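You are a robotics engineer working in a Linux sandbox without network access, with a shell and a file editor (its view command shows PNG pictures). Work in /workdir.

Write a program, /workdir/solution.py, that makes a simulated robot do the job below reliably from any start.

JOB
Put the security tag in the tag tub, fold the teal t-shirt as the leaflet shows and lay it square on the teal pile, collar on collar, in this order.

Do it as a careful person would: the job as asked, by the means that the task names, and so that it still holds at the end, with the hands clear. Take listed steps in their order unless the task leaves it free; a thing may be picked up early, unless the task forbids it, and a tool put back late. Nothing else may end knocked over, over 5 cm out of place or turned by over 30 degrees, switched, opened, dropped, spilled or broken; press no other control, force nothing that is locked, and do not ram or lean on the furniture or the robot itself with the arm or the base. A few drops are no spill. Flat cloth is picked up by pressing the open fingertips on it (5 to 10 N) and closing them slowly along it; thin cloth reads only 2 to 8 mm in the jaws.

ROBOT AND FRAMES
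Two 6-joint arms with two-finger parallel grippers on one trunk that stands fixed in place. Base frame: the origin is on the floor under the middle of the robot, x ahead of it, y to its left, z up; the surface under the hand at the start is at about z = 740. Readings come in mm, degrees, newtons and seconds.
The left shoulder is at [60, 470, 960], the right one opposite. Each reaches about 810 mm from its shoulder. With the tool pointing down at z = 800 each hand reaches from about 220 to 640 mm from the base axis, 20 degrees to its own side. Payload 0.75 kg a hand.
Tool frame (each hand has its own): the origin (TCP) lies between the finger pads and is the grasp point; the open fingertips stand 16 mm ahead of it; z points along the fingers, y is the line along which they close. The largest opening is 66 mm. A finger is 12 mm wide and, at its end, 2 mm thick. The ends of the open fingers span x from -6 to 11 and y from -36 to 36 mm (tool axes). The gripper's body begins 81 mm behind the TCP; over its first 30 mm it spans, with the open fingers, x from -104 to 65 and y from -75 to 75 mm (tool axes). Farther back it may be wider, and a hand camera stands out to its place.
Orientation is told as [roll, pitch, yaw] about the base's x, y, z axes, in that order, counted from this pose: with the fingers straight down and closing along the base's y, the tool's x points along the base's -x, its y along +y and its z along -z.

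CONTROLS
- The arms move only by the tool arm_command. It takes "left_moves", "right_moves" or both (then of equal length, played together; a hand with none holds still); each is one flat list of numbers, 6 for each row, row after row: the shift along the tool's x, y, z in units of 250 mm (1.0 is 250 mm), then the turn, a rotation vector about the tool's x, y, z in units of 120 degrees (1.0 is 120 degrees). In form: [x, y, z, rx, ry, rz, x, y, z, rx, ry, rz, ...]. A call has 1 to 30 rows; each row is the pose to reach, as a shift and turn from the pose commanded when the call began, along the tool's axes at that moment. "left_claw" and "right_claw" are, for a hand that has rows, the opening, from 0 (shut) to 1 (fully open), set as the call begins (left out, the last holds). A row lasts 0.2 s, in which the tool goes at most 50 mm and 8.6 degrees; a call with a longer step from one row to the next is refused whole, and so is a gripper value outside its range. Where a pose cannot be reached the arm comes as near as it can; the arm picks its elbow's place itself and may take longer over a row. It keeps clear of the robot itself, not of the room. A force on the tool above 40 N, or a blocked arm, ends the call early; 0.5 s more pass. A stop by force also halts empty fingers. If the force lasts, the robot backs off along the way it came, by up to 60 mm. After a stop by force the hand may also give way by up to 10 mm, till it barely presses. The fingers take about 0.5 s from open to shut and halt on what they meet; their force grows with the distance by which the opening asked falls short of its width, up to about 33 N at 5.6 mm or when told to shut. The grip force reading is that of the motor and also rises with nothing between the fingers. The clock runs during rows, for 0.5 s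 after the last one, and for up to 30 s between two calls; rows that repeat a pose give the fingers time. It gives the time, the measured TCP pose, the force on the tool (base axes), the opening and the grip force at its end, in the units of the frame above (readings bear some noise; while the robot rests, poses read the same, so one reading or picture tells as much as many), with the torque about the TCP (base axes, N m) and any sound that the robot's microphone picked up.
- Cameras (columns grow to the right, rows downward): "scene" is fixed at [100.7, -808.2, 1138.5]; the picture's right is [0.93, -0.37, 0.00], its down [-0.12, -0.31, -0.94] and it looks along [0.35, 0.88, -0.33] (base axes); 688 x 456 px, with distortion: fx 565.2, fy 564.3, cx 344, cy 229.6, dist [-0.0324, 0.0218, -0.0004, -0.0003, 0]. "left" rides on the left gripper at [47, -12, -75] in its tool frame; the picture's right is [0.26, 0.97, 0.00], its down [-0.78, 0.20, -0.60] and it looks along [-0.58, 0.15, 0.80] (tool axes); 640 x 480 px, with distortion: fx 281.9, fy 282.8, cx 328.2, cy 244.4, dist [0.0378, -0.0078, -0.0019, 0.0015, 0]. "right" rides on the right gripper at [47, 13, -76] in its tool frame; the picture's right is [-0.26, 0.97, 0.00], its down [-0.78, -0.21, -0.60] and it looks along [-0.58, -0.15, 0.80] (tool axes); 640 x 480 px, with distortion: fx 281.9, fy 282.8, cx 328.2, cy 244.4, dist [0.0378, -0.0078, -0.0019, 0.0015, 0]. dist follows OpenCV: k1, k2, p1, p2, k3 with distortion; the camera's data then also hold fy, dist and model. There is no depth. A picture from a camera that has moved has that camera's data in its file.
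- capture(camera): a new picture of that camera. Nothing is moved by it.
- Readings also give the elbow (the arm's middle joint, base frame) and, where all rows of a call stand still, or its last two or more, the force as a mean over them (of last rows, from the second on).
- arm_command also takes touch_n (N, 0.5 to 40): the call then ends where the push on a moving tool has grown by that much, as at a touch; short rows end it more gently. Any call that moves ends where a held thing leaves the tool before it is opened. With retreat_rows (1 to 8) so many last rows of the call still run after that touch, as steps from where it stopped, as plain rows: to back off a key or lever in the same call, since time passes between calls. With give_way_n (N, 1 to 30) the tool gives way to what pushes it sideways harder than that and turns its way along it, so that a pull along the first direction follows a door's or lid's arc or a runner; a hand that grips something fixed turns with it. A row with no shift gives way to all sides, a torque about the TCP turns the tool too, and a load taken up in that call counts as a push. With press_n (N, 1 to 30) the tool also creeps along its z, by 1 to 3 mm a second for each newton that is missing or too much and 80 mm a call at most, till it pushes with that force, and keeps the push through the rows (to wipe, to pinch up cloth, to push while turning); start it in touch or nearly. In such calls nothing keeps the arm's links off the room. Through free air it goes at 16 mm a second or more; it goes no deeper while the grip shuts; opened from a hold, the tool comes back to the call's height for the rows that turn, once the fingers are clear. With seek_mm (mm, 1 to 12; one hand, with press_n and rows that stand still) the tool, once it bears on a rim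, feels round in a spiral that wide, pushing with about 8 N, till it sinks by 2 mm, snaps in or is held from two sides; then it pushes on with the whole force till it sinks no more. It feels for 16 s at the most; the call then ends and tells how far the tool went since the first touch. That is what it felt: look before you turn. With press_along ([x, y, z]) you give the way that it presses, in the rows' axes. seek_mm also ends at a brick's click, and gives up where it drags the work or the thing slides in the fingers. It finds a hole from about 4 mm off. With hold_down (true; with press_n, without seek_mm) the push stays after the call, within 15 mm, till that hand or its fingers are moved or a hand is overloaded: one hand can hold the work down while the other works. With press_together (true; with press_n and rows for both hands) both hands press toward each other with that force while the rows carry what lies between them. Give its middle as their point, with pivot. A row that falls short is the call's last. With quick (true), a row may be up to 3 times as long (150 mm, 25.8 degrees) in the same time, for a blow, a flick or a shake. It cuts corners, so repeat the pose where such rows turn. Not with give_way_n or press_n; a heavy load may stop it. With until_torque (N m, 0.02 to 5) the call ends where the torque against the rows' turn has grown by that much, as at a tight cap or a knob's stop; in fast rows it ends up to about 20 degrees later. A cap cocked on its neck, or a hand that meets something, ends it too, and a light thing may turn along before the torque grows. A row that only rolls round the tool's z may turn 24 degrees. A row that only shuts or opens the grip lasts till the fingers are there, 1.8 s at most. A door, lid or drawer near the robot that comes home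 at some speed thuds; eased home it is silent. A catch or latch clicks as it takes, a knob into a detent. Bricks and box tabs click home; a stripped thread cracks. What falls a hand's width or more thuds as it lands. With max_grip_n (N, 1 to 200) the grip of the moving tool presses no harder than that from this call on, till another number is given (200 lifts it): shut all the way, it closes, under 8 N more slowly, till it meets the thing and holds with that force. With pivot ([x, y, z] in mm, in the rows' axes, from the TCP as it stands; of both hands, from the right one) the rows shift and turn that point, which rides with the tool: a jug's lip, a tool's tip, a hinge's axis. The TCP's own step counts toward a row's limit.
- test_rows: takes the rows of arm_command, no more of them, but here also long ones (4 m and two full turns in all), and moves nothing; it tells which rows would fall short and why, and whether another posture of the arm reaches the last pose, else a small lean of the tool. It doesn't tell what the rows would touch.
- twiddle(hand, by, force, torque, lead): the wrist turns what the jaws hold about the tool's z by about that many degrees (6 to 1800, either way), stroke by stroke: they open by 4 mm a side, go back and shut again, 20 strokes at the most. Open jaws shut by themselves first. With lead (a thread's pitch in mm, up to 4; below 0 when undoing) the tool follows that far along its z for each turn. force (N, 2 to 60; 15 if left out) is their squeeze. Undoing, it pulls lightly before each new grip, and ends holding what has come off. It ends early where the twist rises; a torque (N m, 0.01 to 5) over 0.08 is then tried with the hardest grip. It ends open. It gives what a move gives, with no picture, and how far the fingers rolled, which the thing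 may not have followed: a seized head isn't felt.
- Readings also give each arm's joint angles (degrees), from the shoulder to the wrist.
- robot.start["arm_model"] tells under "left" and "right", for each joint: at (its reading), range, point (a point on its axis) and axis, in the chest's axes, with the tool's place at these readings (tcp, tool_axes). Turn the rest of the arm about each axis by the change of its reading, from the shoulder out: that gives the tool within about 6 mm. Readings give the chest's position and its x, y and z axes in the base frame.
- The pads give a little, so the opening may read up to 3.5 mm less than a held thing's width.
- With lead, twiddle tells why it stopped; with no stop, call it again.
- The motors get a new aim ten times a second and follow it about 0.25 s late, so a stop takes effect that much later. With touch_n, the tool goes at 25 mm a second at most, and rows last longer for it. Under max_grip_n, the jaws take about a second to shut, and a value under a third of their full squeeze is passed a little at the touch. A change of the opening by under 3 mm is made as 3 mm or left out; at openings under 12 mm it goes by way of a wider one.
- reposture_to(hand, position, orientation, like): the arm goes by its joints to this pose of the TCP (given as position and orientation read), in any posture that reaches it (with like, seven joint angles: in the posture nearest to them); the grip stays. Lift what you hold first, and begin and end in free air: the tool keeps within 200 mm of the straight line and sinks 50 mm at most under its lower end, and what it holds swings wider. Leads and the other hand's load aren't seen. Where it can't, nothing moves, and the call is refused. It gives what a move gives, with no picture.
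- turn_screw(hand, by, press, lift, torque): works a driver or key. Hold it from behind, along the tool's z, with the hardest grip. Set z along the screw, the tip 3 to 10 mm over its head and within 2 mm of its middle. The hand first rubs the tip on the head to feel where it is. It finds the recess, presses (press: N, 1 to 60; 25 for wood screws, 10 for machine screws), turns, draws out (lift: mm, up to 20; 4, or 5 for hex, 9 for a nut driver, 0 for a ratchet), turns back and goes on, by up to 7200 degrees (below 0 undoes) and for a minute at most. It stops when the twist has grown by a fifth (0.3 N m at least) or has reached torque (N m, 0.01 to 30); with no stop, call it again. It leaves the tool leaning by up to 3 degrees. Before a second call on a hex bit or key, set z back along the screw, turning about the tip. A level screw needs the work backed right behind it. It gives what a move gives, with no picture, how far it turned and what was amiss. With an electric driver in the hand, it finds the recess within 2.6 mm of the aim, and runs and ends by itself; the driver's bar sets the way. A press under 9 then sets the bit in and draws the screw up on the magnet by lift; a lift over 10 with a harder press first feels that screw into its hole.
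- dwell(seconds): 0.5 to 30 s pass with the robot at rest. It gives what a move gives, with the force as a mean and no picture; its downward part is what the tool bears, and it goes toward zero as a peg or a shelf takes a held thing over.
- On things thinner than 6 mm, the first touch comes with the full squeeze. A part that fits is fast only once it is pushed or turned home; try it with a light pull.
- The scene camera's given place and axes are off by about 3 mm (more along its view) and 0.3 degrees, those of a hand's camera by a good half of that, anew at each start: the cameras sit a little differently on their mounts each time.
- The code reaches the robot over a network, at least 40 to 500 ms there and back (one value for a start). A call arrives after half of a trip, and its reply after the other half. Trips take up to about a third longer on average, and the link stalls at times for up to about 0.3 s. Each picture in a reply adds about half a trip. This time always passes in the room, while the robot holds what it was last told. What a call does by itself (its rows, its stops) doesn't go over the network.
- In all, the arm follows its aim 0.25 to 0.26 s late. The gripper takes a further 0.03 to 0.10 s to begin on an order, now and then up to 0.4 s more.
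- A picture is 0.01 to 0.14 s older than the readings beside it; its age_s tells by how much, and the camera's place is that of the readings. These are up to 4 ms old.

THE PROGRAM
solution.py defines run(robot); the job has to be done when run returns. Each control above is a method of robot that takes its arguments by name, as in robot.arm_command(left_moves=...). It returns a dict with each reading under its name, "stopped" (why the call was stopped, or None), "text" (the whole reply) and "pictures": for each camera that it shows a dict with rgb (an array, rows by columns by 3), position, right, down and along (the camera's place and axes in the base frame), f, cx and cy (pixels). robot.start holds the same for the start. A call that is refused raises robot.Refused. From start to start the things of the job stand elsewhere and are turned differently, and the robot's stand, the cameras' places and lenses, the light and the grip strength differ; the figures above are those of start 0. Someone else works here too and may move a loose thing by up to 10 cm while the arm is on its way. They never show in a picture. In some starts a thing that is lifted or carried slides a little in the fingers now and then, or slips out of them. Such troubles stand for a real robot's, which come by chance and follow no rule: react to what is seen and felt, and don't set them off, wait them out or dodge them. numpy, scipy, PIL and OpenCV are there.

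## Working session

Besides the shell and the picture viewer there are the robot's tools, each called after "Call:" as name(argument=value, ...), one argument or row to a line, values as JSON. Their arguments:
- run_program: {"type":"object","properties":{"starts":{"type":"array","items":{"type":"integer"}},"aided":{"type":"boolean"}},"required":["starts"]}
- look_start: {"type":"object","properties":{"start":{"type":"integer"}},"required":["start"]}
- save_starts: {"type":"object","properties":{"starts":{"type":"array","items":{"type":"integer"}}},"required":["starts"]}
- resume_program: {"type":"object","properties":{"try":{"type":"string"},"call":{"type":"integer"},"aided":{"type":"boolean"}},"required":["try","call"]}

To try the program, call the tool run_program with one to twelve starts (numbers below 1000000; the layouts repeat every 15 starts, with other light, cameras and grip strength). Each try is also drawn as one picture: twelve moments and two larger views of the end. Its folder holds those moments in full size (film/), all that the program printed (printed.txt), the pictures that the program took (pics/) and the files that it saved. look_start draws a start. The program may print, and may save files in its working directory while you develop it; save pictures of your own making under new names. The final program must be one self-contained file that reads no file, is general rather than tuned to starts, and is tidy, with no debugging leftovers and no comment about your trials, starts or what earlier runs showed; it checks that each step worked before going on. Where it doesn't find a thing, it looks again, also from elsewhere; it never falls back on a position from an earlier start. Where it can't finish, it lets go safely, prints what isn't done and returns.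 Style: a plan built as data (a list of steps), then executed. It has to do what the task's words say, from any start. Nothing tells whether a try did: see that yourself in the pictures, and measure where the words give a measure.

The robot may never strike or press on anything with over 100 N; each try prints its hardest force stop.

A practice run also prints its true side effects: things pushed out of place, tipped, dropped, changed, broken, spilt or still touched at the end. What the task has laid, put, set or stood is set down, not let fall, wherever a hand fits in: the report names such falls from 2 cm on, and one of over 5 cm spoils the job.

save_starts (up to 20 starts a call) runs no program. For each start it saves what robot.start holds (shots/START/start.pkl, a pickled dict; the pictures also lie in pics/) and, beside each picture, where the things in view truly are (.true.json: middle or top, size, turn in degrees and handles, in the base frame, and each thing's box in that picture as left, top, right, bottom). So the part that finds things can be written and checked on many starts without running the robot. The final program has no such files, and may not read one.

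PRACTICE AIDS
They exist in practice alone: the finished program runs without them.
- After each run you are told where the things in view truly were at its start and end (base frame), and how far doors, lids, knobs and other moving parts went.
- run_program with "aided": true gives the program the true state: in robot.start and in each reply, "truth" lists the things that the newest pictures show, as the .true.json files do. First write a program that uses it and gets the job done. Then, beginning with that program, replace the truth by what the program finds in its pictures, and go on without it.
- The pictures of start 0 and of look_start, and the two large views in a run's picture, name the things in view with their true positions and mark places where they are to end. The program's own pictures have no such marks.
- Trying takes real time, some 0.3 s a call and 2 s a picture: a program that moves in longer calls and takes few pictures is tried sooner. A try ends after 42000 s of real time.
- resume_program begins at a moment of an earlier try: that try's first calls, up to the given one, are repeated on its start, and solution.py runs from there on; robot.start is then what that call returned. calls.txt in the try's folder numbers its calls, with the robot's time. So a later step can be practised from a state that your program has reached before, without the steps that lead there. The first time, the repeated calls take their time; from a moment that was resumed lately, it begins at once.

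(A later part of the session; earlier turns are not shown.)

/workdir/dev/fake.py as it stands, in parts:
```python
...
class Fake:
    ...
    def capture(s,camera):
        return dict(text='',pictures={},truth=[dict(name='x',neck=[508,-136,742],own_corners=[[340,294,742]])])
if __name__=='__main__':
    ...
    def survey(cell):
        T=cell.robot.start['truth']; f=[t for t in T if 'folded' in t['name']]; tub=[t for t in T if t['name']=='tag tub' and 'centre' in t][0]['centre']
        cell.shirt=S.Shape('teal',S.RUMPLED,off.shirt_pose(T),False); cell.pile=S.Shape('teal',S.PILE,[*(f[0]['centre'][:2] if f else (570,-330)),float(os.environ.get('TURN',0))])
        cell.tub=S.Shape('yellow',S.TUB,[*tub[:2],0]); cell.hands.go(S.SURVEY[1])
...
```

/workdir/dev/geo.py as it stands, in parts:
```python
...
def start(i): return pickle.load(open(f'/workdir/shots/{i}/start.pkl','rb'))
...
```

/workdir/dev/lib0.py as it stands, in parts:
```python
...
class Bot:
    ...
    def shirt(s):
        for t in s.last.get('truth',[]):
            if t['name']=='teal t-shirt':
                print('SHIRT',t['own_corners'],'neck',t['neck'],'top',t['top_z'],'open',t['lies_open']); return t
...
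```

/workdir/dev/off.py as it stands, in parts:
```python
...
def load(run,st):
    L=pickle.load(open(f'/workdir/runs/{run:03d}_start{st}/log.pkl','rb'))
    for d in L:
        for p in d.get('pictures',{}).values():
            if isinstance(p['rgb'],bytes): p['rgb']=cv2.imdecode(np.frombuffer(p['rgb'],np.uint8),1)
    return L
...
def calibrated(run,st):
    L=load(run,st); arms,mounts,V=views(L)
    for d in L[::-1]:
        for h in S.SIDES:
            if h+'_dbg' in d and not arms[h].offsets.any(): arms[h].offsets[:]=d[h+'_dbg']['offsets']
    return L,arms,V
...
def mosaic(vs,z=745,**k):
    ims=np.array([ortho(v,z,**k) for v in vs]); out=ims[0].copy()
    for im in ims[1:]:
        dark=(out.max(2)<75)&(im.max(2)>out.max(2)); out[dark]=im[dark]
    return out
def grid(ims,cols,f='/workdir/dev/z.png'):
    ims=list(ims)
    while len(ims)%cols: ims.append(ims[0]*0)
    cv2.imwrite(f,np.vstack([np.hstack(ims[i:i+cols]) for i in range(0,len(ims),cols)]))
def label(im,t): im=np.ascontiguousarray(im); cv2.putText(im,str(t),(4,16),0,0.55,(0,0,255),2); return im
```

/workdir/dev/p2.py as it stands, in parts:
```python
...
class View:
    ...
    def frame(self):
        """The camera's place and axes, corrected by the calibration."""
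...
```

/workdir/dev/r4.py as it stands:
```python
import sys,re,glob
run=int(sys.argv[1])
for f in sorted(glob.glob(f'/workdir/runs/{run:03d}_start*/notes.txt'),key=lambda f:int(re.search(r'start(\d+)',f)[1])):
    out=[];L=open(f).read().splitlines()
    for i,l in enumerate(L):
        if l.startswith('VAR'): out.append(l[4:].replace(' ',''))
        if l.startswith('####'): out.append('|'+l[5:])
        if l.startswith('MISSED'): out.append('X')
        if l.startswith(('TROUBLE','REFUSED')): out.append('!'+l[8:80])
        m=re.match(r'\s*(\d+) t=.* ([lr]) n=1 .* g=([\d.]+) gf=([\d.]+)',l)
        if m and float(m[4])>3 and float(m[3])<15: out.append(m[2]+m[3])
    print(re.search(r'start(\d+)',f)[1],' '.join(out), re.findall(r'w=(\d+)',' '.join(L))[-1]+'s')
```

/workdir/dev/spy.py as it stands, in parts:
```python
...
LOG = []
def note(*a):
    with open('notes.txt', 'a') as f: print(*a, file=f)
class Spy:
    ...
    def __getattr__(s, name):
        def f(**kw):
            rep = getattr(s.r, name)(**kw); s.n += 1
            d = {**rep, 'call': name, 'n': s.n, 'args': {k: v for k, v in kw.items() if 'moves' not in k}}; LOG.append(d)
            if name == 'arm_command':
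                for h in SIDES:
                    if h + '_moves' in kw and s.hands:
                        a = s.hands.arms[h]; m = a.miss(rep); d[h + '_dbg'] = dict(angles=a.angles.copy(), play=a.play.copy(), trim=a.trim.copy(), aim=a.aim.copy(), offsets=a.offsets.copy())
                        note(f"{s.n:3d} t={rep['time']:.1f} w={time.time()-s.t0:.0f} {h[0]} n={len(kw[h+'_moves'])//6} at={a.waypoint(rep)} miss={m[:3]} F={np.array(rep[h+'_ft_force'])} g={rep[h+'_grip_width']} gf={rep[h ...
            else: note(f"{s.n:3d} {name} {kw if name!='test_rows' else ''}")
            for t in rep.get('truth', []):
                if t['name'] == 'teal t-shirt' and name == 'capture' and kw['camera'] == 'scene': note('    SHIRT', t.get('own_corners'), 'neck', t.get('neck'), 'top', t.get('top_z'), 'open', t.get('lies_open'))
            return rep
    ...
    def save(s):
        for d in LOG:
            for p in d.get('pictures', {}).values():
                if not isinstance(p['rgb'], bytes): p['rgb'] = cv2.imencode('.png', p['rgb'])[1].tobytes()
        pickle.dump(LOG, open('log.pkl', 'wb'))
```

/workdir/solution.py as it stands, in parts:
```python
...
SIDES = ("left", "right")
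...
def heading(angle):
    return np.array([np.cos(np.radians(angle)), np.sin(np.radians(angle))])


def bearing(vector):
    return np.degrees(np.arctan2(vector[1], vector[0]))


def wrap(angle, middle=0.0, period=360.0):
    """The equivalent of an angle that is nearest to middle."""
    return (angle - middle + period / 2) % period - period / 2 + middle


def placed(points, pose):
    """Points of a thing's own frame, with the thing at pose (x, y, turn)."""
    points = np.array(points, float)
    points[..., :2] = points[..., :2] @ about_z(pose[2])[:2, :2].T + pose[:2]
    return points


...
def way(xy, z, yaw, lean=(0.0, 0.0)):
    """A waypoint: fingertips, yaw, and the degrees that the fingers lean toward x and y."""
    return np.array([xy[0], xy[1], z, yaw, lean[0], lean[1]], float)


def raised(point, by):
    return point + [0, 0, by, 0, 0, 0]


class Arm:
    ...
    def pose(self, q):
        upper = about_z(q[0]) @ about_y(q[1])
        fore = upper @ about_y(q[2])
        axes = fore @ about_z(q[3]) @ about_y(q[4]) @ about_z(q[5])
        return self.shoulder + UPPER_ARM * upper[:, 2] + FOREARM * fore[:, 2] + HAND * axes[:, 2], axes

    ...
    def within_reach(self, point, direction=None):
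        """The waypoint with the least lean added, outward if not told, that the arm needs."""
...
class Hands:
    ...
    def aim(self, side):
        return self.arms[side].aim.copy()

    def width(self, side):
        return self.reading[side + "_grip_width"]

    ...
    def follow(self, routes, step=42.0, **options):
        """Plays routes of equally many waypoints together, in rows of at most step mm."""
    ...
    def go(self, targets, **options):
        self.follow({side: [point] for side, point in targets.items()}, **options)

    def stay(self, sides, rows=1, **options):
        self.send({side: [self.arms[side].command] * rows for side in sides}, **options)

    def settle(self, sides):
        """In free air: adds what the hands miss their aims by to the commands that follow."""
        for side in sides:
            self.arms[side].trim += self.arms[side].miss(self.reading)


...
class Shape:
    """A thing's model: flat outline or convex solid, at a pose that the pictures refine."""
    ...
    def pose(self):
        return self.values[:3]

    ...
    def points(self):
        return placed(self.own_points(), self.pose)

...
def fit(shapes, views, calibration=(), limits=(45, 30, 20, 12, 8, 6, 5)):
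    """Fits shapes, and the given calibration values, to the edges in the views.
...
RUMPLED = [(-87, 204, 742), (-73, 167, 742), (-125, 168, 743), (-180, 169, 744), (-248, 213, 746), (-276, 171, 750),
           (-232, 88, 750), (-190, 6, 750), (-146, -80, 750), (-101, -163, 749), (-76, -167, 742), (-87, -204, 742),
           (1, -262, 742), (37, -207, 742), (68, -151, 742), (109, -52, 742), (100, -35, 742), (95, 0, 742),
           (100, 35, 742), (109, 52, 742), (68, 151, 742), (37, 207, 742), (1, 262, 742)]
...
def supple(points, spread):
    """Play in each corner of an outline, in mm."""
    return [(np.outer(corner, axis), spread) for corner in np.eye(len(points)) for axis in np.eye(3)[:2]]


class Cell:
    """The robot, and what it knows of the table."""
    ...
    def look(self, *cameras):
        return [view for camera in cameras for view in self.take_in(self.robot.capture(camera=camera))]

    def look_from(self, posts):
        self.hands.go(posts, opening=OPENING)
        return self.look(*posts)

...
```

View /workdir/dev/z.png

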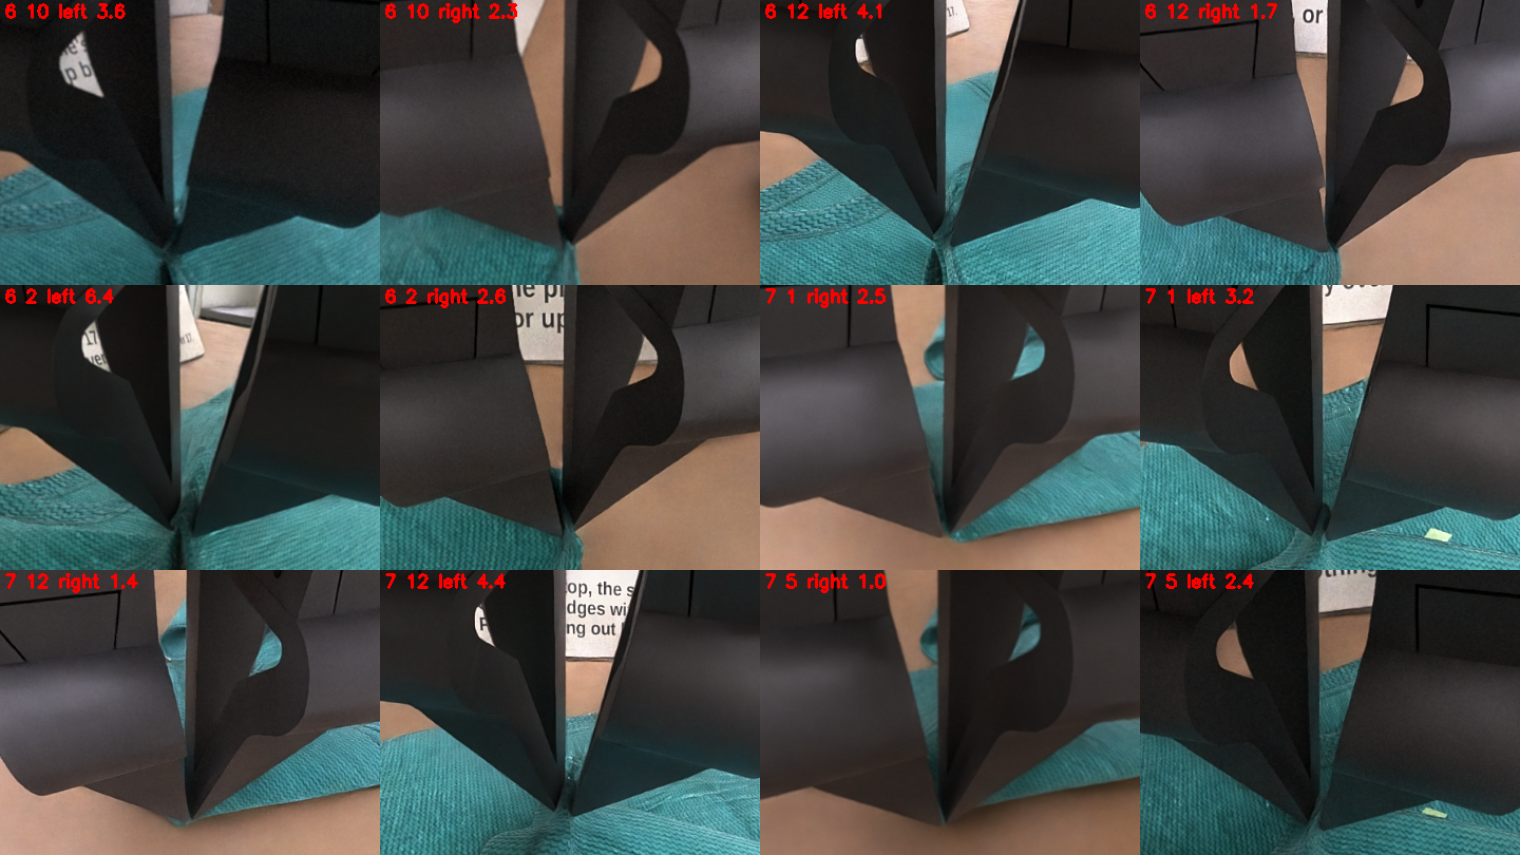

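```bash
cd /workdir/dev; cat > x0.py <<'E'

CENTRES={0:(501,142),1:(430,76),2:(499,60),3:(442,114),4:(464,99),5:(414,80),6:(478,105),7:(489,132),8:(462,107),9:(431,35),10:(434,-29),11:(433,118),12:(431,1),13:(419,25),14:(443,178)}
def layout(robot):
    t=[t for t in robot.start['truth'] if t['name']=='teal t-shirt'][0]['centre']
    return min(CENTRES,key=lambda k:np.hypot(CENTRES[k][0]-t[0],CENTRES[k][1]-t[1]))
def tag(name):
    LOG[-1].setdefault('tags', []).append(name); note('####', name)
def shirt_truth():
    for d in LOG[::-1]:
        for t in d.get('truth', []):
            if 'own_corners' in t: return t
def level_grip(arm, xy, z, axis, near_yaw=None):
    out = bearing(np.array(xy[:2]) - arm.shoulder[:2])
    yaw = wrap(axis - 90, out if near_yaw is None else near_yaw, 180)
    try: point = arm.within_reach(way(xy, z - 14, yaw), wrap(yaw, out, 180))
    except Trouble: point = arm.within_reach(way(xy, z - 14, yaw))
    return raised(point, 14 + 6 * np.sin(np.radians(np.linalg.norm(point[4:]))))
def trace(cell, points, pose, views, rough=(40, 30, 20, 12), spread=5):
    rigid = Shape("teal", points, pose, False)
    fit([rigid], views, limits=rough)
    shape = Shape("teal", points, rigid.pose, False, supple(points, spread))
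    fit([shape], views, limits=(25, 15, 10, 6))
    note('   trace', shape.pose, shape.support)
    return shape
def overview(cell, name=''):
    views = cell.look_from({'left': way((430, 360), 1070, -90), 'right': way((400, -200), 1070, 85)}) + cell.look('scene')
    tag('ov ' + name); return views
def slide(cell, starts, ends, press=12, opening=66):
    H = cell.hands
    H.follow({s: [raised(p, 70), raised(p, 22)] for s, p in starts.items()}, opening=opening); H.settle(starts)
    H.go({s: raised(p, -press) for s, p in starts.items()}, step=20)
    H.go({s: raised(p, -press) for s, p in ends.items()}, step=15)
    H.go({s: raised(p, 60) for s, p in ends.items()}, step=25)
def edge_grip(cell, side, edge, inward, tilt, opening, outside, advance, press, near_yaw=None):
    H = cell.hands; d = heading(inward); c, s = heading(tilt); half = opening / 2 + 1
    xy = edge[:2] + (half * c - outside) * d
    if tilt: g = way(xy, 740 + half * s, wrap(inward + 90, bearing(xy - cell.arms[side].shoulder[:2]) if near_yaw is None else near_yaw, 180), tilt * d)
    else: g = level_grip(cell.arms[side], xy, 742, inward, near_yaw)
    H.follow({side: [raised(g, 70), raised(g, 22)]}, opening=opening); H.settle([side])
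    H.go({side: raised(g, -press)}, step=14)
    g = g + np.r_[advance * d, 0, 0, 0, 0]
    if advance: H.go({side: raised(g, -press)}, step=8)
    cell.look(side); tag('before ' + side)
    H.stay([side], opening=0)
    return g
E
cat > e7.py <<'E'
GR={'A':(0,40,6,0,10),'B':(0,56,10,0,10),'C':(20,36,8,14,8),'D':(45,40,10,28,6),'E':(0,40,-6,0,10),'F':(30,50,6,0,12),'G':(50,60,10,34,6)}
# drag, press, opening, sleeve grip, release, edge grip
VARS={0:('d',12,66,'A',1,'D'),1:('a',12,66,'B',2,'A'),2:('c',12,66,'C',3,'C'),3:('b',12,66,'D',1,'B'),4:('e',12,66,'F',2,'G'),5:('a',6,20,'G',3,'F'),
      6:('d',6,0,'D',2,'E'),7:('b',6,66,'C',1,'D'),8:('e',12,0,'A',3,'G'),9:('c',6,66,'E',3,'B'),12:('f',12,66,'F',1,'A'),13:('f',6,66,'B',3,'C')}
def run(robot):
    robot = Spy(robot); cell = Cell(robot); H = robot.hands = cell.hands; L, R = cell.arms['left'], cell.arms['right']
    def guarded(f):
        try: f()
        except (Trouble, robot.Refused) as e:
            note('TROUBLE', e); H.go({h: raised(H.aim(h), 80) for h in SIDES}, opening=66)
    try:
        k = layout(robot); drag, press, op, sg, rel, eg = VARS[k]; note('VAR', k, VARS[k])
        survey(cell); overview(cell, 'start')
        P = cell.shirt.pose.copy(); Q = P.copy()
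        spots = {'a': {'right': (-125, -70)}, 'b': {'right': (-125, -70), 'left': (-20, 170)}, 'c': {'right': (-125, -70), 'left': (-20, 170)},
                 'd': {'right': (-30, -205)}, 'e': {'left': (-200, 125)}, 'f': {'right': (-30, -205), 'left': (-20, 170)}}[drag]
        if drag in 'abe': Q += [-10, -120, 0]
        if drag == 'c': Q += [-50, 0, 25]
        if drag == 'd': Q += [-130, -50, 0]
        if drag == 'f': Q += [-60, 60, -30]
        guarded(lambda: slide(cell, {h: level_grip(cell.arms[h], placed(s, P), 745, P[2] + (90 if h == 'left' else 130)) for h, s in spots.items()},
              {h: level_grip(cell.arms[h], placed(s, Q), 745, Q[2] + (90 if h == 'left' else 130)) for h, s in spots.items()}, press, op))
        views = overview(cell, 'drag'); T = shirt_truth()
        A = np.array([[26, 26], [10, -251], [9, 251], [96, 1.], [-248, 213]]); B = np.array(T['own_corners'][1:] + [T['neck'], T['own_corners'][0]])[:, :2]
        a, b = A - A.mean(0), B - B.mean(0); th = np.degrees(np.arctan2((a[:, 0] * b[:, 1] - a[:, 1] * b[:, 0]).sum(), (a * b).sum()))
        P = np.r_[B.mean(0) - placed(A.mean(0), [0, 0, th]), th]; note('   residual', P, B - placed(A, P))
        cell.shirt = trace(cell, RUMPLED, P, views[:2], spread=8)
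        def sleeve():
            seen = cell.look_from({'left': way(cell.shirt.points()[22, :2], 860, -10)}); fit([cell.shirt], seen, limits=(15, 10, 6, 4))
            p = cell.shirt.points(); u = lambda v: v[:2] / np.linalg.norm(v[:2]); inward = bearing(u(p[21] - p[22]) + u(p[0] - p[22])); d = heading(inward)
            g = edge_grip(cell, 'left', p[22], inward, *GR[sg], 0)
            H.go({'left': way(g[:2] + 5 * d, 785, g[3], g[4:] * .5)}, step=20); cell.look('left', 'scene'); tag('lifted')
            if H.width('left') < 0.2: note('MISSED')
            r = 115; d = heading(cell.shirt.pose[2] - 90); s0 = p[22, :2]
            high, lean = {1: (8, -25), 2: (25, 0), 3: (8, 0)}[rel]
            pts = [way(s0 + r * (1 - np.cos(np.pi * t)) * d, 746 + .85 * r * np.sin(np.pi * t), g[3], lean * t * d) for t in (.3, .5, .7, .85)]
            end = way(s0 + (2 * r - 10) * d, 746 + high, g[3], lean * d)
            H.follow({'left': pts + [end]}, step=25); cell.look('left'); tag('held')
            H.stay(['left'], opening={1: 30, 2: 40, 3: 20}[rel])
            fw = np.r_[d, 0, 0, 0, 0]
            if rel == 3: H.follow({'left': [raised(end + 15 * fw, -5), raised(end + 50 * fw, -5), raised(end + 55 * fw, 70)]}, step=15)
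            else: H.follow({'left': [raised(end + 35 * fw, 10), raised(end + 45 * fw, 80)]}, step=20)
            cell.look_from({'left': way(s0 + 180 * d, 880, g[3])}); tag('folded')
            c = s0 + 175 * d - 35 * heading(cell.shirt.pose[2])
            overview(cell, 'sleeve')
            slide(cell, {'left': level_grip(L, c, 748, bearing(d) + 90)}, {'left': level_grip(L, c + 50 * d, 748, bearing(d) + 90)}, press, 30)
        guarded(sleeve)
        views = overview(cell, 'push')
        cell.shirt = trace(cell, RUMPLED, cell.shirt.pose, views[:2], (30, 20, 12), 8)
        def edge():
            p = cell.shirt.points(); e = (p[8] * 2 + p[7]) / 3; inward = bearing(p[7] - p[8]) - 90; d = heading(inward)
            H.go({'left': way((e[0] - 20, e[1] + 330), 860, -90, (0, -45))})
            g = edge_grip(cell, 'right', e, inward, *GR[eg], 100)
            H.go({'right': way(g[:2] + 5 * d, 785, g[3], g[4:] * .8)}, step=20); cell.look('right', 'left', 'scene'); tag('lifted edge')
            H.go({'right': way(g[:2] + 70 * d, 900, g[3], g[4:] * .3)}, step=25); cell.look('left', 'scene'); tag('high edge')
            H.follow({'right': [way(g[:2] + 5 * d, 790, g[3], g[4:]), way(g[:2] - 15 * d, g[2] + 6, g[3], g[4:])]}, step=20)
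            H.stay(['right'], opening=36)
            H.follow({'right': [way(g[:2] - 55 * d, g[2] + 12, g[3], g[4:]), way(g[:2] - 55 * d, 850, g[3])]}, step=20)
        guarded(edge)
        overview(cell, 'edge')
    except Trouble as e: note('TROUBLE', e)
    except robot.Refused as e: note('REFUSED', e)
    finally: robot.save()
E
cat b.sh; cat > b.sh <<'E'
#!/bin/sh
cd /workdir/dev; cat p[0-9].py spy.py x0.py $1.py > ../solution.py
E
./b.sh e7; sed -i 's/own_corners=\[\[340,294,742\]\])\])/own_corners=[[340,294,742]])]) if 0 else dict(text="",pictures={},truth=s.start["truth"])/' fake.py; python fake.py 0 1 2 3 4 5 6 7 8 9 12 13 2>&1 | tail -40
```

```text
#!/bin/bash
cd /workdir; cat dev/p[0-9].py dev/spy.py dev/$1.py > solution.py
0 cpu 0.4 []  57 t=66.6 w=0
1 cpu 0.4 []  56 t=63.8 w=0
2 cpu 0.4 []  58 t=70.4 w=0
3 cpu 0.4 []  57 t=69.8 w=0
  call 42 JOINT right [  60.   46.   89. -104.   14.   27.] [391.   6. 832.]
  call 43 JOINT right [  60.   53.   88. -125.   17.   48.] [391.   7. 785.]
  call 44 JOINT right [  59.   56.   86. -129.   17.   51.] [396.   9. 765.]
  call 46 JOINT right [  58.   59.   78. -117.   14.   39.] [419.  27. 765.]
  call 47 JOINT right [  58.   57.   77. -102.   12.   23.] [421.  31. 782.]
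  call 54 JOINT right [ 58.  55.  77. -80.  12.   1.] [419.  32. 802.]
  call 55 JOINT right [  59.   56.   84. -120.   15.   42.] [402.  14. 772.]
  call 56 JOINT right [  60.   52.   89. -126.   17.   49.] [390.   5. 785.]
4 cpu 0.4 []  57 t=68.6 w=0
  call 56 BODY right [149.   3. 836.] [307. -16. 778.]
5 cpu 0.4 []  57 t=68.0 w=0
6 cpu 0.4 []  57 t=67.4 w=0
7 cpu 0.5 []  58 t=70.2 w=0
  call 42 JOINT right [ 62.  47.  87. -95.  17.  20.] [385.  17. 832.]
  call 43 JOINT right [  62.   54.   86. -113.   18.   39.] [385.  17. 785.]
  call 44 JOINT right [  61.   57.   84. -117.   19.   43.] [391.  19. 765.]
  call 46 JOINT right [  60.   60.   76. -106.   16.   30.] [414.  37. 765.]
  call 54 JOINT right [  61.   57.   80. -103.   16.   28.] [402.  28. 779.]
  call 55 JOINT right [  61.   57.   82. -109.   17.   34.] [397.  24. 772.]
  call 56 JOINT right [  62.   53.   87. -114.   19.   40.] [384.  15. 785.]
8 cpu 0.4 []  57 t=69.0 w=0
9 cpu 0.4 []  56 t=68.0 w=0
12 cpu 0.5 []  56 t=66.8 w=0
13 cpu 0.4 []  57 t=68.2 w=0
```

```bash
cd /workdir/dev; python -c "
import pickle
s=pickle.load(open('../shots/0/start.pkl','rb'))
for j in s['arm_model']['right']['joints'] if isinstance(s['arm_model']['right'],dict) and 'joints' in s['arm_model']['right'] else s['arm_model']['right']: print(j)
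"; sed -i "s/4:('e',12,66,'F',2,'G')/4:('e',12,66,'F',2,'H')/; s/8:('e',12,0,'A',3,'G')/8:('e',12,0,'A',3,'H')/; s/7:('b',6,66,'C',1,'D')/7:('b',6,66,'C',1,'I')/; s/'G':(50,60,10,34,6)}/'G':(50,60,10,34,6),'H':(25,60,10,20,8),'I':(28,44,10,28,6)}/" e7.py; ./b.sh e7; python fake.py 4 7 8
```

```text
at
range
point
axis
slides
tcp
tool_axes
4 cpu 0.4 []  57 t=67.6 w=0
7 cpu 0.5 []  58 t=69.4 w=0
8 cpu 0.4 []  57 t=68.2 w=0
```

```bash
cd /workdir/dev; python -c "
import pickle
s=pickle.load(open('../shots/0/start.pkl','rb'))
print(s['arm_model']['right']['range'], s['arm_model']['right']['at'])
"
```

```text
[[-175.0, 175.0], [-104.0, 70.0], [0.0, 0.0], [2.0, 178.0], [-175.0, 175.0], [-105.0, 126.0], [-175.0, 175.0]] [53.33, 23.05, 0.0, 65.54, 0.03, 92.81, 52.91]
```

Call:
run_program(
  starts=[0,1,2,3,4,5,6,7,8,9,12,13],
  aided=true,
)

```text
start 0: the program ran to its end; ended at 86 s after 65 calls; force stops 0; side effects: none; picture: runs/008_start0/film.png
truly, at the start (base frame, mm): security tag middle [411.0, 321.0, 751.0], turned -129.0 degrees; tag tub top [371.0, -288.0, 744.0], turned -61.0 degrees; teal t-shirt middle [501.0, 142.0, 744.0], its own corners (two of the hem, then the upper outer ends) [[294.0, 305.0, 745.0], [593.0, 162.0, 747.0], [618.0, -115.0, 743.0], [543.0, 382.0, 741.0]], the middle of its top edge [666.0, 147.0, 742.0], 75% lying open; tag tub middle [371.0, -288.0, 760.0], turned -61.0 degrees; folded teal t-shirt middle [610.0, -310.0, 792.0], turned -62.0 degrees; folded teal t-shirt middle [612.0, -307.0, 771.0], turned -61.0 degrees; folded teal t-shirt middle [611.0, -316.0, 750.0], turned -64.0 degrees
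truly, at the end (base frame, mm): security tag middle [413.0, 321.0, 751.0], turned -126.0 degrees; tag tub top [371.0, -288.0, 744.0], turned -61.0 degrees; teal t-shirt middle [471.0, 45.0, 752.0], its own corners (two of the hem, then the upper outer ends) [[327.0, 145.0, 750.0], [552.0, 43.0, 750.0], [432.0, -141.0, 741.0], [523.0, 59.0, 760.0]], the middle of its top edge [623.0, 8.0, 742.0], 46% lying open; tag tub middle [371.0, -288.0, 760.0], turned -61.0 degrees; folded teal t-shirt middle [610.0, -310.0, 792.0], turned -62.0 degrees; folded teal t-shirt middle [612.0, -307.0, 771.0], turned -61.0 degrees; folded teal t-shirt middle [611.0, -316.0, 750.0], turned -64.0 degrees

start 1: the program ran to its end; ended at 96 s after 64 calls; force stops 0; side effects: none; picture: runs/008_start1/film.png
truly, at the start (base frame, mm): security tag middle [270.0, 297.0, 751.0], turned 86.0 degrees; tag tub top [343.0, -331.0, 744.0], turned -99.0 degrees; teal t-shirt middle [430.0, 76.0, 744.0], its own corners (two of the hem, then the upper outer ends) [[225.0, 241.0, 746.0], [522.0, 95.0, 747.0], [544.0, -182.0, 743.0], [474.0, 316.0, 741.0]], the middle of its top edge [596.0, 79.0, 742.0], 75% lying open; tag tub middle [343.0, -331.0, 760.0], turned -99.0 degrees; folded teal t-shirt middle [566.0, -370.0, 792.0], turned -75.0 degrees; folded teal t-shirt middle [571.0, -362.0, 771.0], turned -74.0 degrees; folded teal t-shirt middle [568.0, -368.0, 750.0], turned -76.0 degrees; folding leaflet middle [762.0, -4.0, 873.0], turned -89.0 degrees
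truly, at the end (base frame, mm): security tag middle [270.0, 297.0, 751.0], turned 86.0 degrees; teal t-shirt middle [406.0, -82.0, 753.0], its own corners (two of the hem, then the upper outer ends) [[247.0, -13.0, 750.0], [489.0, -55.0, 747.0], [420.0, -254.0, 744.0], [458.0, -69.0, 762.0]], the middle of its top edge [564.0, -63.0, 742.0], 42% lying open; tag tub middle [343.0, -331.0, 760.0], turned -99.0 degrees; folded teal t-shirt middle [566.0, -370.0, 792.0], turned -75.0 degrees; folded teal t-shirt middle [571.0, -362.0, 771.0], turned -74.0 degrees; folded teal t-shirt middle [568.0, -368.0, 750.0], turned -76.0 degrees

start 2: the program ran to its end; ended at 43 s after 37 calls; force stops 2, the hardest at 45 N; side effects: none; picture: runs/008_start2/film.png
truly, at the start (base frame, mm): security tag middle [474.0, 412.0, 751.0], turned 11.0 degrees; tag tub top [327.0, -330.0, 744.0], turned -95.0 degrees; teal t-shirt middle [499.0, 60.0, 744.0], its own corners (two of the hem, then the upper outer ends) [[304.0, 239.0, 746.0], [592.0, 73.0, 747.0], [595.0, -205.0, 742.0], [559.0, 297.0, 741.0]], the middle of its top edge [664.0, 52.0, 742.0], 75% lying open; tag tub middle [327.0, -330.0, 760.0], turned -95.0 degrees
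truly, at the end (base frame, mm): security tag middle [474.0, 412.0, 751.0], turned 11.0 degrees; teal t-shirt middle [451.0, 34.0, 744.0], its own corners (two of the hem, then the upper outer ends) [[218.0, 126.0, 718.0], [533.0, 79.0, 746.0], [637.0, -174.0, 741.0], [409.0, 270.0, 741.0]], the middle of its top edge [607.0, 90.0, 742.0], 73% lying open; tag tub middle [327.0, -330.0, 760.0], turned -95.0 degrees; folded teal t-shirt middle [515.0, -421.0, 792.0], turned -88.0 degrees; folded teal t-shirt middle [522.0, -413.0, 771.0], turned -87.0 degrees; folded teal t-shirt middle [517.0, -422.0, 750.0], turned -89.0 degrees

start 3: the program ran to its end; ended at 86 s after 65 calls; force stops 0; side effects: none; picture: runs/008_start3/film.png
truly, at the start (base frame, mm): security tag middle [327.0, 425.0, 751.0], turned 36.0 degrees; tag tub top [269.0, -329.0, 744.0], turned -92.0 degrees; teal t-shirt middle [442.0, 114.0, 744.0], its own corners (two of the hem, then the upper outer ends) [[229.0, 269.0, 746.0], [533.0, 138.0, 747.0], [569.0, -137.0, 743.0], [474.0, 356.0, 741.0]], the middle of its top edge [607.0, 126.0, 742.0], 75% lying open; tag tub middle [269.0, -329.0, 760.0], turned -92.0 degrees; folded teal t-shirt middle [500.0, -337.0, 792.0], turned -68.0 degrees
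truly, at the end (base frame, mm): security tag middle [327.0, 425.0, 751.0], turned 36.0 degrees; tag tub top [269.0, -329.0, 744.0], turned -92.0 degrees; teal t-shirt middle [417.0, -49.0, 751.0], its own corners (two of the hem, then the upper outer ends) [[255.0, -17.0, 748.0], [493.0, -43.0, 750.0], [468.0, -205.0, 741.0], [471.0, -14.0, 749.0]], the middle of its top edge [569.0, -60.0, 742.0], 42% lying open; folded teal t-shirt middle [500.0, -337.0, 792.0], turned -68.0 degrees; folded teal t-shirt middle [503.0, -334.0, 771.0], turned -67.0 degrees; folded teal t-shirt middle [501.0, -340.0, 750.0], turned -69.0 degrees; tag tub middle [269.0, -329.0, 760.0], turned -92.0 degrees

start 4: the program ran to its end; ended at 55 s after 47 calls; force stops 1, the hardest at 64 N; side effects: none; picture: runs/008_start4/film.png
truly, at the start (base frame, mm): security tag middle [333.0, 396.0, 751.0], turned -28.0 degrees; tag tub top [350.0, -366.0, 744.0], turned -90.0 degrees; teal t-shirt middle [464.0, 99.0, 744.0], its own corners (two of the hem, then the upper outer ends) [[240.0, 238.0, 746.0], [554.0, 129.0, 747.0], [609.0, -143.0, 743.0], [479.0, 343.0, 741.0]], the middle of its top edge [628.0, 122.0, 742.0], 75% lying open; tag tub middle [350.0, -366.0, 760.0], turned -90.0 degrees; folded teal t-shirt middle [555.0, -357.0, 792.0], turned -73.0 degrees; folded teal t-shirt middle [560.0, -351.0, 771.0], turned -72.0 degrees; folded teal t-shirt middle [557.0, -356.0, 750.0], turned -74.0 degrees
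truly, at the end (base frame, mm): security tag middle [333.0, 396.0, 751.0], turned -28.0 degrees; teal t-shirt middle [456.0, 39.0, 751.0], its own corners (two of the hem, then the upper outer ends) [[277.0, 15.0, 748.0], [524.0, 73.0, 753.0], [510.0, -105.0, 741.0], [395.0, 260.0, 742.0]], the middle of its top edge [604.0, 95.0, 742.0], 51% lying open; folded teal t-shirt middle [555.0, -357.0, 792.0], turned -73.0 degrees; tag tub middle [350.0, -366.0, 760.0], turned -90.0 degrees; folded teal t-shirt middle [560.0, -351.0, 771.0], turned -72.0 degrees; folded teal t-shirt middle [557.0, -356.0, 750.0], turned -74.0 degrees

start 5: the program ran to its end; ended at 84 s after 54 calls; force stops 1, the hardest at 46 N; side effects: none; picture: runs/008_start5/film.png
truly, at the start (base frame, mm): security tag middle [388.0, 349.0, 751.0], turned -172.0 degrees; tag tub top [242.0, -412.0, 744.0], turned -84.0 degrees; teal t-shirt middle [414.0, 80.0, 744.0], its own corners (two of the hem, then the upper outer ends) [[212.0, 250.0, 746.0], [506.0, 97.0, 747.0], [522.0, -181.0, 743.0], [463.0, 318.0, 741.0]], the middle of its top edge [579.0, 79.0, 742.0], 75% lying open; folded teal t-shirt middle [447.0, -402.0, 792.0], turned -76.0 degrees; folded teal t-shirt middle [452.0, -393.0, 771.0], turned -75.0 degrees; folded teal t-shirt middle [449.0, -399.0, 750.0], turned -77.0 degrees; tag tub middle [242.0, -412.0, 760.0], turned -84.0 degrees; folding leaflet middle [738.0, -92.0, 873.0], turned -89.0 degrees
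truly, at the end (base frame, mm): security tag middle [388.0, 349.0, 751.0], turned -172.0 degrees; tag tub top [242.0, -412.0, 744.0], turned -84.0 degrees; teal t-shirt middle [411.0, -67.0, 747.0], its own corners (two of the hem, then the upper outer ends) [[246.0, 134.0, 745.0], [494.0, -47.0, 753.0], [521.0, -290.0, 743.0], [467.0, -33.0, 768.0]], the middle of its top edge [572.0, -54.0, 742.0], 59% lying open; folded teal t-shirt middle [447.0, -402.0, 792.0], turned -76.0 degrees; folded teal t-shirt middle [452.0, -393.0, 771.0], turned -75.0 degrees; folded teal t-shirt middle [449.0, -399.0, 750.0], turned -77.0 degrees; tag tub middle [242.0, -412.0, 760.0], turned -84.0 degrees; folding leaflet middle [738.0, -92.0, 873.0], turned -89.0 degrees

start 6: the program ran to its end; ended at 75 s after 65 calls; force stops 0; side effects: none; picture: runs/008_start6/film.png
truly, at the start (base frame, mm): security tag middle [329.0, 346.0, 751.0], turned -101.0 degrees; tag tub top [282.0, -323.0, 744.0], turned -103.0 degrees; teal t-shirt middle [478.0, 105.0, 744.0], its own corners (two of the hem, then the upper outer ends) [[244.0, 227.0, 746.0], [564.0, 141.0, 747.0], [640.0, -126.0, 743.0], [474.0, 349.0, 741.0]], the middle of its top edge [639.0, 140.0, 742.0], 75% lying open; tag tub middle [282.0, -323.0, 760.0], turned -103.0 degrees; folded teal t-shirt middle [491.0, -322.0, 792.0], turned -93.0 degrees; folded teal t-shirt middle [497.0, -319.0, 771.0], turned -92.0 degrees; folded teal t-shirt middle [491.0, -327.0, 750.0], turned -94.0 degrees
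truly, at the end (base frame, mm): security tag middle [329.0, 346.0, 751.0], turned -101.0 degrees; tag tub top [282.0, -323.0, 744.0], turned -103.0 degrees; teal t-shirt middle [435.0, 34.0, 751.0], its own corners (two of the hem, then the upper outer ends) [[294.0, 123.0, 745.0], [511.0, 25.0, 748.0], [387.0, -119.0, 741.0], [512.0, 250.0, 741.0]], the middle of its top edge [584.0, -4.0, 742.0], 51% lying open; folded teal t-shirt middle [491.0, -322.0, 792.0], turned -93.0 degrees; folded teal t-shirt middle [497.0, -319.0, 771.0], turned -92.0 degrees; folded teal t-shirt middle [491.0, -327.0, 750.0], turned -94.0 degrees; tag tub middle [282.0, -323.0, 760.0], turned -103.0 degrees

start 7: the program ran to its end; ended at 90 s after 66 calls; force stops 0; side effects: none; picture: runs/008_start7/film.png
truly, at the start (base frame, mm): security tag middle [335.0, 352.0, 751.0], turned 105.0 degrees; tag tub top [326.0, -330.0, 744.0], turned -89.0 degrees; teal t-shirt middle [489.0, 132.0, 744.0], its own corners (two of the hem, then the upper outer ends) [[277.0, 289.0, 746.0], [581.0, 155.0, 747.0], [613.0, -121.0, 742.0], [524.0, 374.0, 741.0]], the middle of its top edge [654.0, 142.0, 742.0], 75% lying open; tag tub middle [326.0, -330.0, 760.0], turned -89.0 degrees; folded teal t-shirt middle [558.0, -319.0, 792.0], turned -107.0 degrees; folded teal t-shirt middle [563.0, -319.0, 771.0], turned -106.0 degrees; folded teal t-shirt middle [556.0, -321.0, 750.0], turned -109.0 degrees
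truly, at the end (base frame, mm): security tag middle [335.0, 352.0, 751.0], turned 105.0 degrees; tag tub top [326.0, -330.0, 744.0], turned -89.0 degrees; teal t-shirt middle [488.0, -30.0, 752.0], its own corners (two of the hem, then the upper outer ends) [[330.0, -12.0, 748.0], [560.0, -17.0, 756.0], [508.0, -205.0, 741.0], [546.0, 9.0, 754.0]], the middle of its top edge [648.0, -16.0, 742.0], 44% lying open; folded teal t-shirt middle [558.0, -319.0, 792.0], turned -107.0 degrees; tag tub middle [326.0, -330.0, 760.0], turned -89.0 degrees; folded teal t-shirt middle [563.0, -319.0, 771.0], turned -106.0 degrees; folded teal t-shirt middle [556.0, -321.0, 750.0], turned -109.0 degrees

start 8: the program ran to its end; ended at 73 s after 65 calls; force stops 0; side effects: none; picture: runs/008_start8/film.png
truly, at the start (base frame, mm): security tag middle [323.0, 376.0, 751.0], turned -35.0 degrees; tag tub top [300.0, -336.0, 744.0], turned -99.0 degrees; teal t-shirt middle [462.0, 107.0, 744.0], its own corners (two of the hem, then the upper outer ends) [[244.0, 255.0, 745.0], [553.0, 133.0, 747.0], [597.0, -142.0, 743.0], [487.0, 349.0, 741.0]], the middle of its top edge [627.0, 123.0, 742.0], 75% lying open; tag tub middle [300.0, -336.0, 760.0], turned -99.0 degrees; folded teal t-shirt middle [545.0, -309.0, 792.0], turned -88.0 degrees
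truly, at the end (base frame, mm): security tag middle [323.0, 376.0, 751.0], turned -35.0 degrees; tag tub top [300.0, -336.0, 744.0], turned -99.0 degrees; teal t-shirt middle [501.0, -5.0, 753.0], its own corners (two of the hem, then the upper outer ends) [[329.0, -14.0, 752.0], [571.0, 29.0, 751.0], [544.0, -166.0, 741.0], [561.0, 34.0, 758.0]], the middle of its top edge [652.0, 43.0, 743.0], 42% lying open; folded teal t-shirt middle [545.0, -309.0, 792.0], turned -88.0 degrees; folded teal t-shirt middle [552.0, -302.0, 771.0], turned -87.0 degrees; tag tub middle [300.0, -336.0, 760.0], turned -99.0 degrees; folded teal t-shirt middle [546.0, -310.0, 750.0], turned -90.0 degrees

start 9: the program ran to its end; ended at 99 s after 64 calls; force stops 0; side effects: none; picture: runs/008_start9/film.png
truly, at the start (base frame, mm): security tag middle [346.0, 301.0, 751.0], turned -79.0 degrees; tag tub top [260.0, -351.0, 744.0], turned -85.0 degrees; teal t-shirt middle [431.0, 35.0, 744.0], its own corners (two of the hem, then the upper outer ends) [[229.0, 204.0, 746.0], [524.0, 52.0, 747.0], [540.0, -226.0, 743.0], [481.0, 274.0, 741.0]], the middle of its top edge [597.0, 34.0, 742.0], 75% lying open; tag tub middle [260.0, -351.0, 760.0], turned -85.0 degrees; folded teal t-shirt middle [468.0, -371.0, 792.0], turned -71.0 degrees; folded teal t-shirt middle [472.0, -365.0, 771.0], turned -70.0 degrees
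truly, at the end (base frame, mm): security tag middle [346.0, 301.0, 751.0], turned -79.0 degrees; teal t-shirt middle [397.0, -68.0, 755.0], its own corners (two of the hem, then the upper outer ends) [[249.0, 19.0, 747.0], [468.0, -28.0, 746.0], [415.0, -197.0, 741.0], [446.0, -33.0, 766.0]], the middle of its top edge [541.0, -21.0, 742.0], 39% lying open; folded teal t-shirt middle [468.0, -371.0, 792.0], turned -71.0 degrees; folded teal t-shirt middle [472.0, -365.0, 771.0], turned -70.0 degrees; folded teal t-shirt middle [469.0, -371.0, 750.0], turned -73.0 degrees; tag tub middle [260.0, -351.0, 760.0], turned -85.0 degrees

start 12: the program ran to its end; ended at 81 s after 64 calls; force stops 0; side effects: none; picture: runs/008_start12/film.png
truly, at the start (base frame, mm): security tag middle [410.0, 323.0, 751.0], turned 26.0 degrees; tag tub top [264.0, -344.0, 744.0], turned -95.0 degrees; teal t-shirt middle [431.0, 1.0, 744.0], its own corners (two of the hem, then the upper outer ends) [[221.0, 162.0, 745.0], [522.0, 23.0, 747.0], [551.0, -254.0, 743.0], [469.0, 242.0, 741.0]], the middle of its top edge [596.0, 8.0, 742.0], 75% lying open; tag tub middle [264.0, -344.0, 760.0], turned -95.0 degrees; folded teal t-shirt middle [482.0, -482.0, 792.0], turned -73.0 degrees; folded teal t-shirt middle [486.0, -475.0, 771.0], turned -72.0 degrees
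truly, at the end (base frame, mm): security tag middle [410.0, 323.0, 751.0], turned 26.0 degrees; teal t-shirt middle [365.0, 43.0, 753.0], its own corners (two of the hem, then the upper outer ends) [[254.0, 122.0, 742.0], [444.0, 30.0, 750.0], [293.0, -121.0, 741.0], [426.0, 64.0, 766.0]], the middle of its top edge [511.0, -12.0, 742.0], 43% lying open; tag tub middle [264.0, -344.0, 760.0], turned -95.0 degrees; folded teal t-shirt middle [482.0, -482.0, 792.0], turned -73.0 degrees; folded teal t-shirt middle [486.0, -475.0, 771.0], turned -72.0 degrees

start 13: the program ran to its end; ended at 102 s after 66 calls; force stops 0; side effects: none; picture: runs/008_start13/film.png
truly, at the start (base frame, mm): security tag middle [369.0, 287.0, 751.0], turned -70.0 degrees; teal t-shirt middle [419.0, 25.0, 744.0], its own corners (two of the hem, then the upper outer ends) [[209.0, 185.0, 746.0], [510.0, 47.0, 747.0], [539.0, -230.0, 743.0], [457.0, 266.0, 741.0]], the middle of its top edge [584.0, 33.0, 742.0], 76% lying open; folded teal t-shirt middle [460.0, -386.0, 792.0], turned -95.0 degrees; folded teal t-shirt middle [465.0, -384.0, 771.0], turned -94.0 degrees; folded teal t-shirt middle [459.0, -392.0, 750.0], turned -97.0 degrees; tag tub middle [227.0, -449.0, 760.0], turned -94.0 degrees; folding leaflet middle [766.0, 49.0, 873.0], turned -94.0 degrees
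truly, at the end (base frame, mm): security tag middle [376.0, 304.0, 751.0], turned -57.0 degrees; teal t-shirt middle [374.0, 60.0, 755.0], its own corners (two of the hem, then the upper outer ends) [[279.0, 185.0, 745.0], [453.0, 55.0, 746.0], [314.0, -107.0, 741.0], [417.0, 39.0, 761.0]], the middle of its top edge [524.0, 18.0, 742.0], 41% lying open; folded teal t-shirt middle [460.0, -386.0, 792.0], turned -95.0 degrees; folded teal t-shirt middle [465.0, -384.0, 771.0], turned -94.0 degrees; folded teal t-shirt middle [459.0, -392.0, 750.0], turned -97.0 degrees
```

```bash
cd /workdir/dev; python r4.py 8 | cut -c1-260; grep -h residual -A5 ../runs/008_start{0,1,3,7,9}/notes.txt | head -0; cat >> off.py <<'E'
def tagged(L,V,name):
    """views taken in the captures that end at a tag"""
    out=[]
    for i,d in enumerate(L):
        if name in d.get('tags',[]):
            ns=[]
            while L[i]['call']=='capture': ns.append(L[i]['n']); i-=1
            out.append([v for v in V if v.n in ns])
    return out
def crop(v,c,r,W=400,Hh=300):
    pos,ax=v.frame(); c=(np.array(c,float)-pos)@ax; u=(c[:2]/c[2]*v.matrix[0,0]+v.matrix[:2,2]); q=int(r*v.matrix[0,0]/c[2])
    im=cv2.resize(cv2.getRectSubPix(v.rgb[:,:,::-1].copy(),(2*q,int(2*q*Hh/W)),tuple(u)),(W,Hh),interpolation=cv2.INTER_CUBIC)
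    return im if v.cam=='scene' else np.ascontiguousarray(im[::-1,::-1])
def top(L,V,name,i=0,**k):
    t=tagged(L,V,name); k={**dict(x0=170,x1=720,y0=-320,y1=400,s=.55),**k}
    if len(t)<=i and i>=0 or not t: return np.zeros((len(np.arange(k['x1'],k['x0'],-1/k['s'])),len(np.arange(k['y1'],k['y0'],-1/k['s'])),3),np.uint8)
    return mosaic([v for v in t[i] if v.cam!='scene'],k.pop('z',745),**k)
E
cat > q3.py <<'E'
from off import *
run=int(sys.argv[1]); names=sys.argv[2].split(','); cols=int(sys.argv[3]); ims=[]
for st in map(int,sys.argv[4:]):
    L,arms,V=calibrated(run,st)
    for n in names: ims.append(label(top(L,V,'ov '+n),f'{st} {n}'))
grid(ims,cols)
E
python q3.py 8 drag 4 0 1 2 3 4 5 6 7 8 9 12 13
```

```text
0 0('d',12,66,'A',1,'D') |ov start |ov drag |before left l2.3 |lifted |held |folded |ov sleeve |ov push |before right r3.4 |lifted edge |high edge |ov edge 706s
1 1('a',12,66,'B',2,'A') |ov start |ov drag |before left l2.9 |lifted |held |folded |ov sleeve |ov push |before right r4.3 |lifted edge |high edge |ov edge 812s
2 2('c',12,66,'C',3,'C') |ov start |ov drag !a move ended early: stopped in row 2 (left hand): the force on the tool  |ov push !a move ended early: stopped in row 2 (right hand): the force on the tool |ov edge 237s
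3 3('b',12,66,'D',1,'B') |ov start |ov drag |before left l1.7 |lifted |held |folded |ov sleeve |ov push |before right r7.1 |lifted edge |high edge |ov edge 799s
4 4('e',12,66,'F',2,'H') |ov start |ov drag !a move ended early: stopped in row 3 (left hand): the force on the tool  |ov push |before right r4.8 |lifted edge |high edge |ov edge 407s
5 5('a',6,20,'G',3,'F') |ov start |ov drag |before left l1.8 |lifted |held |folded |ov sleeve |ov push !a move ended early: stopped in row 3 (right hand): the force on the tool |ov edge 485s
6 6('d',6,0,'D',2,'E') |ov start |ov drag |before left l0.0 |lifted X |held |folded |ov sleeve |ov push |before right r6.2 |lifted edge |high edge |ov edge 532s
7 7('b',6,66,'C',1,'I') |ov start |ov drag |before left l1.8 |lifted |held |folded |ov sleeve |ov push |before right r3.4 |lifted edge |high edge |ov edge 740s
8 8('e',12,0,'A',3,'H') |ov start |ov drag |before left l2.5 |lifted |held |folded |ov sleeve |ov push |before right r3.9 |lifted edge |high edge |ov edge 629s
9 9('c',6,66,'E',3,'B') |ov start |ov drag |before left l4.2 |lifted |held |folded |ov sleeve |ov push |before right r5.6 |lifted edge |high edge |ov edge 840s
12 12('f',12,66,'F',1,'A') |ov start |ov drag |before left l1.4 |lifted |held |folded |ov sleeve |ov push |before right r5.4 |lifted edge |high edge |ov edge 683s
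13 13('f',6,66,'B',3,'C') |ov start |ov drag |before left l3.0 |lifted |held |folded |ov sleeve |ov push |before right r3.4 |lifted edge |high edge !a move ended early: a pose is out of reach |ov edge 830s
```

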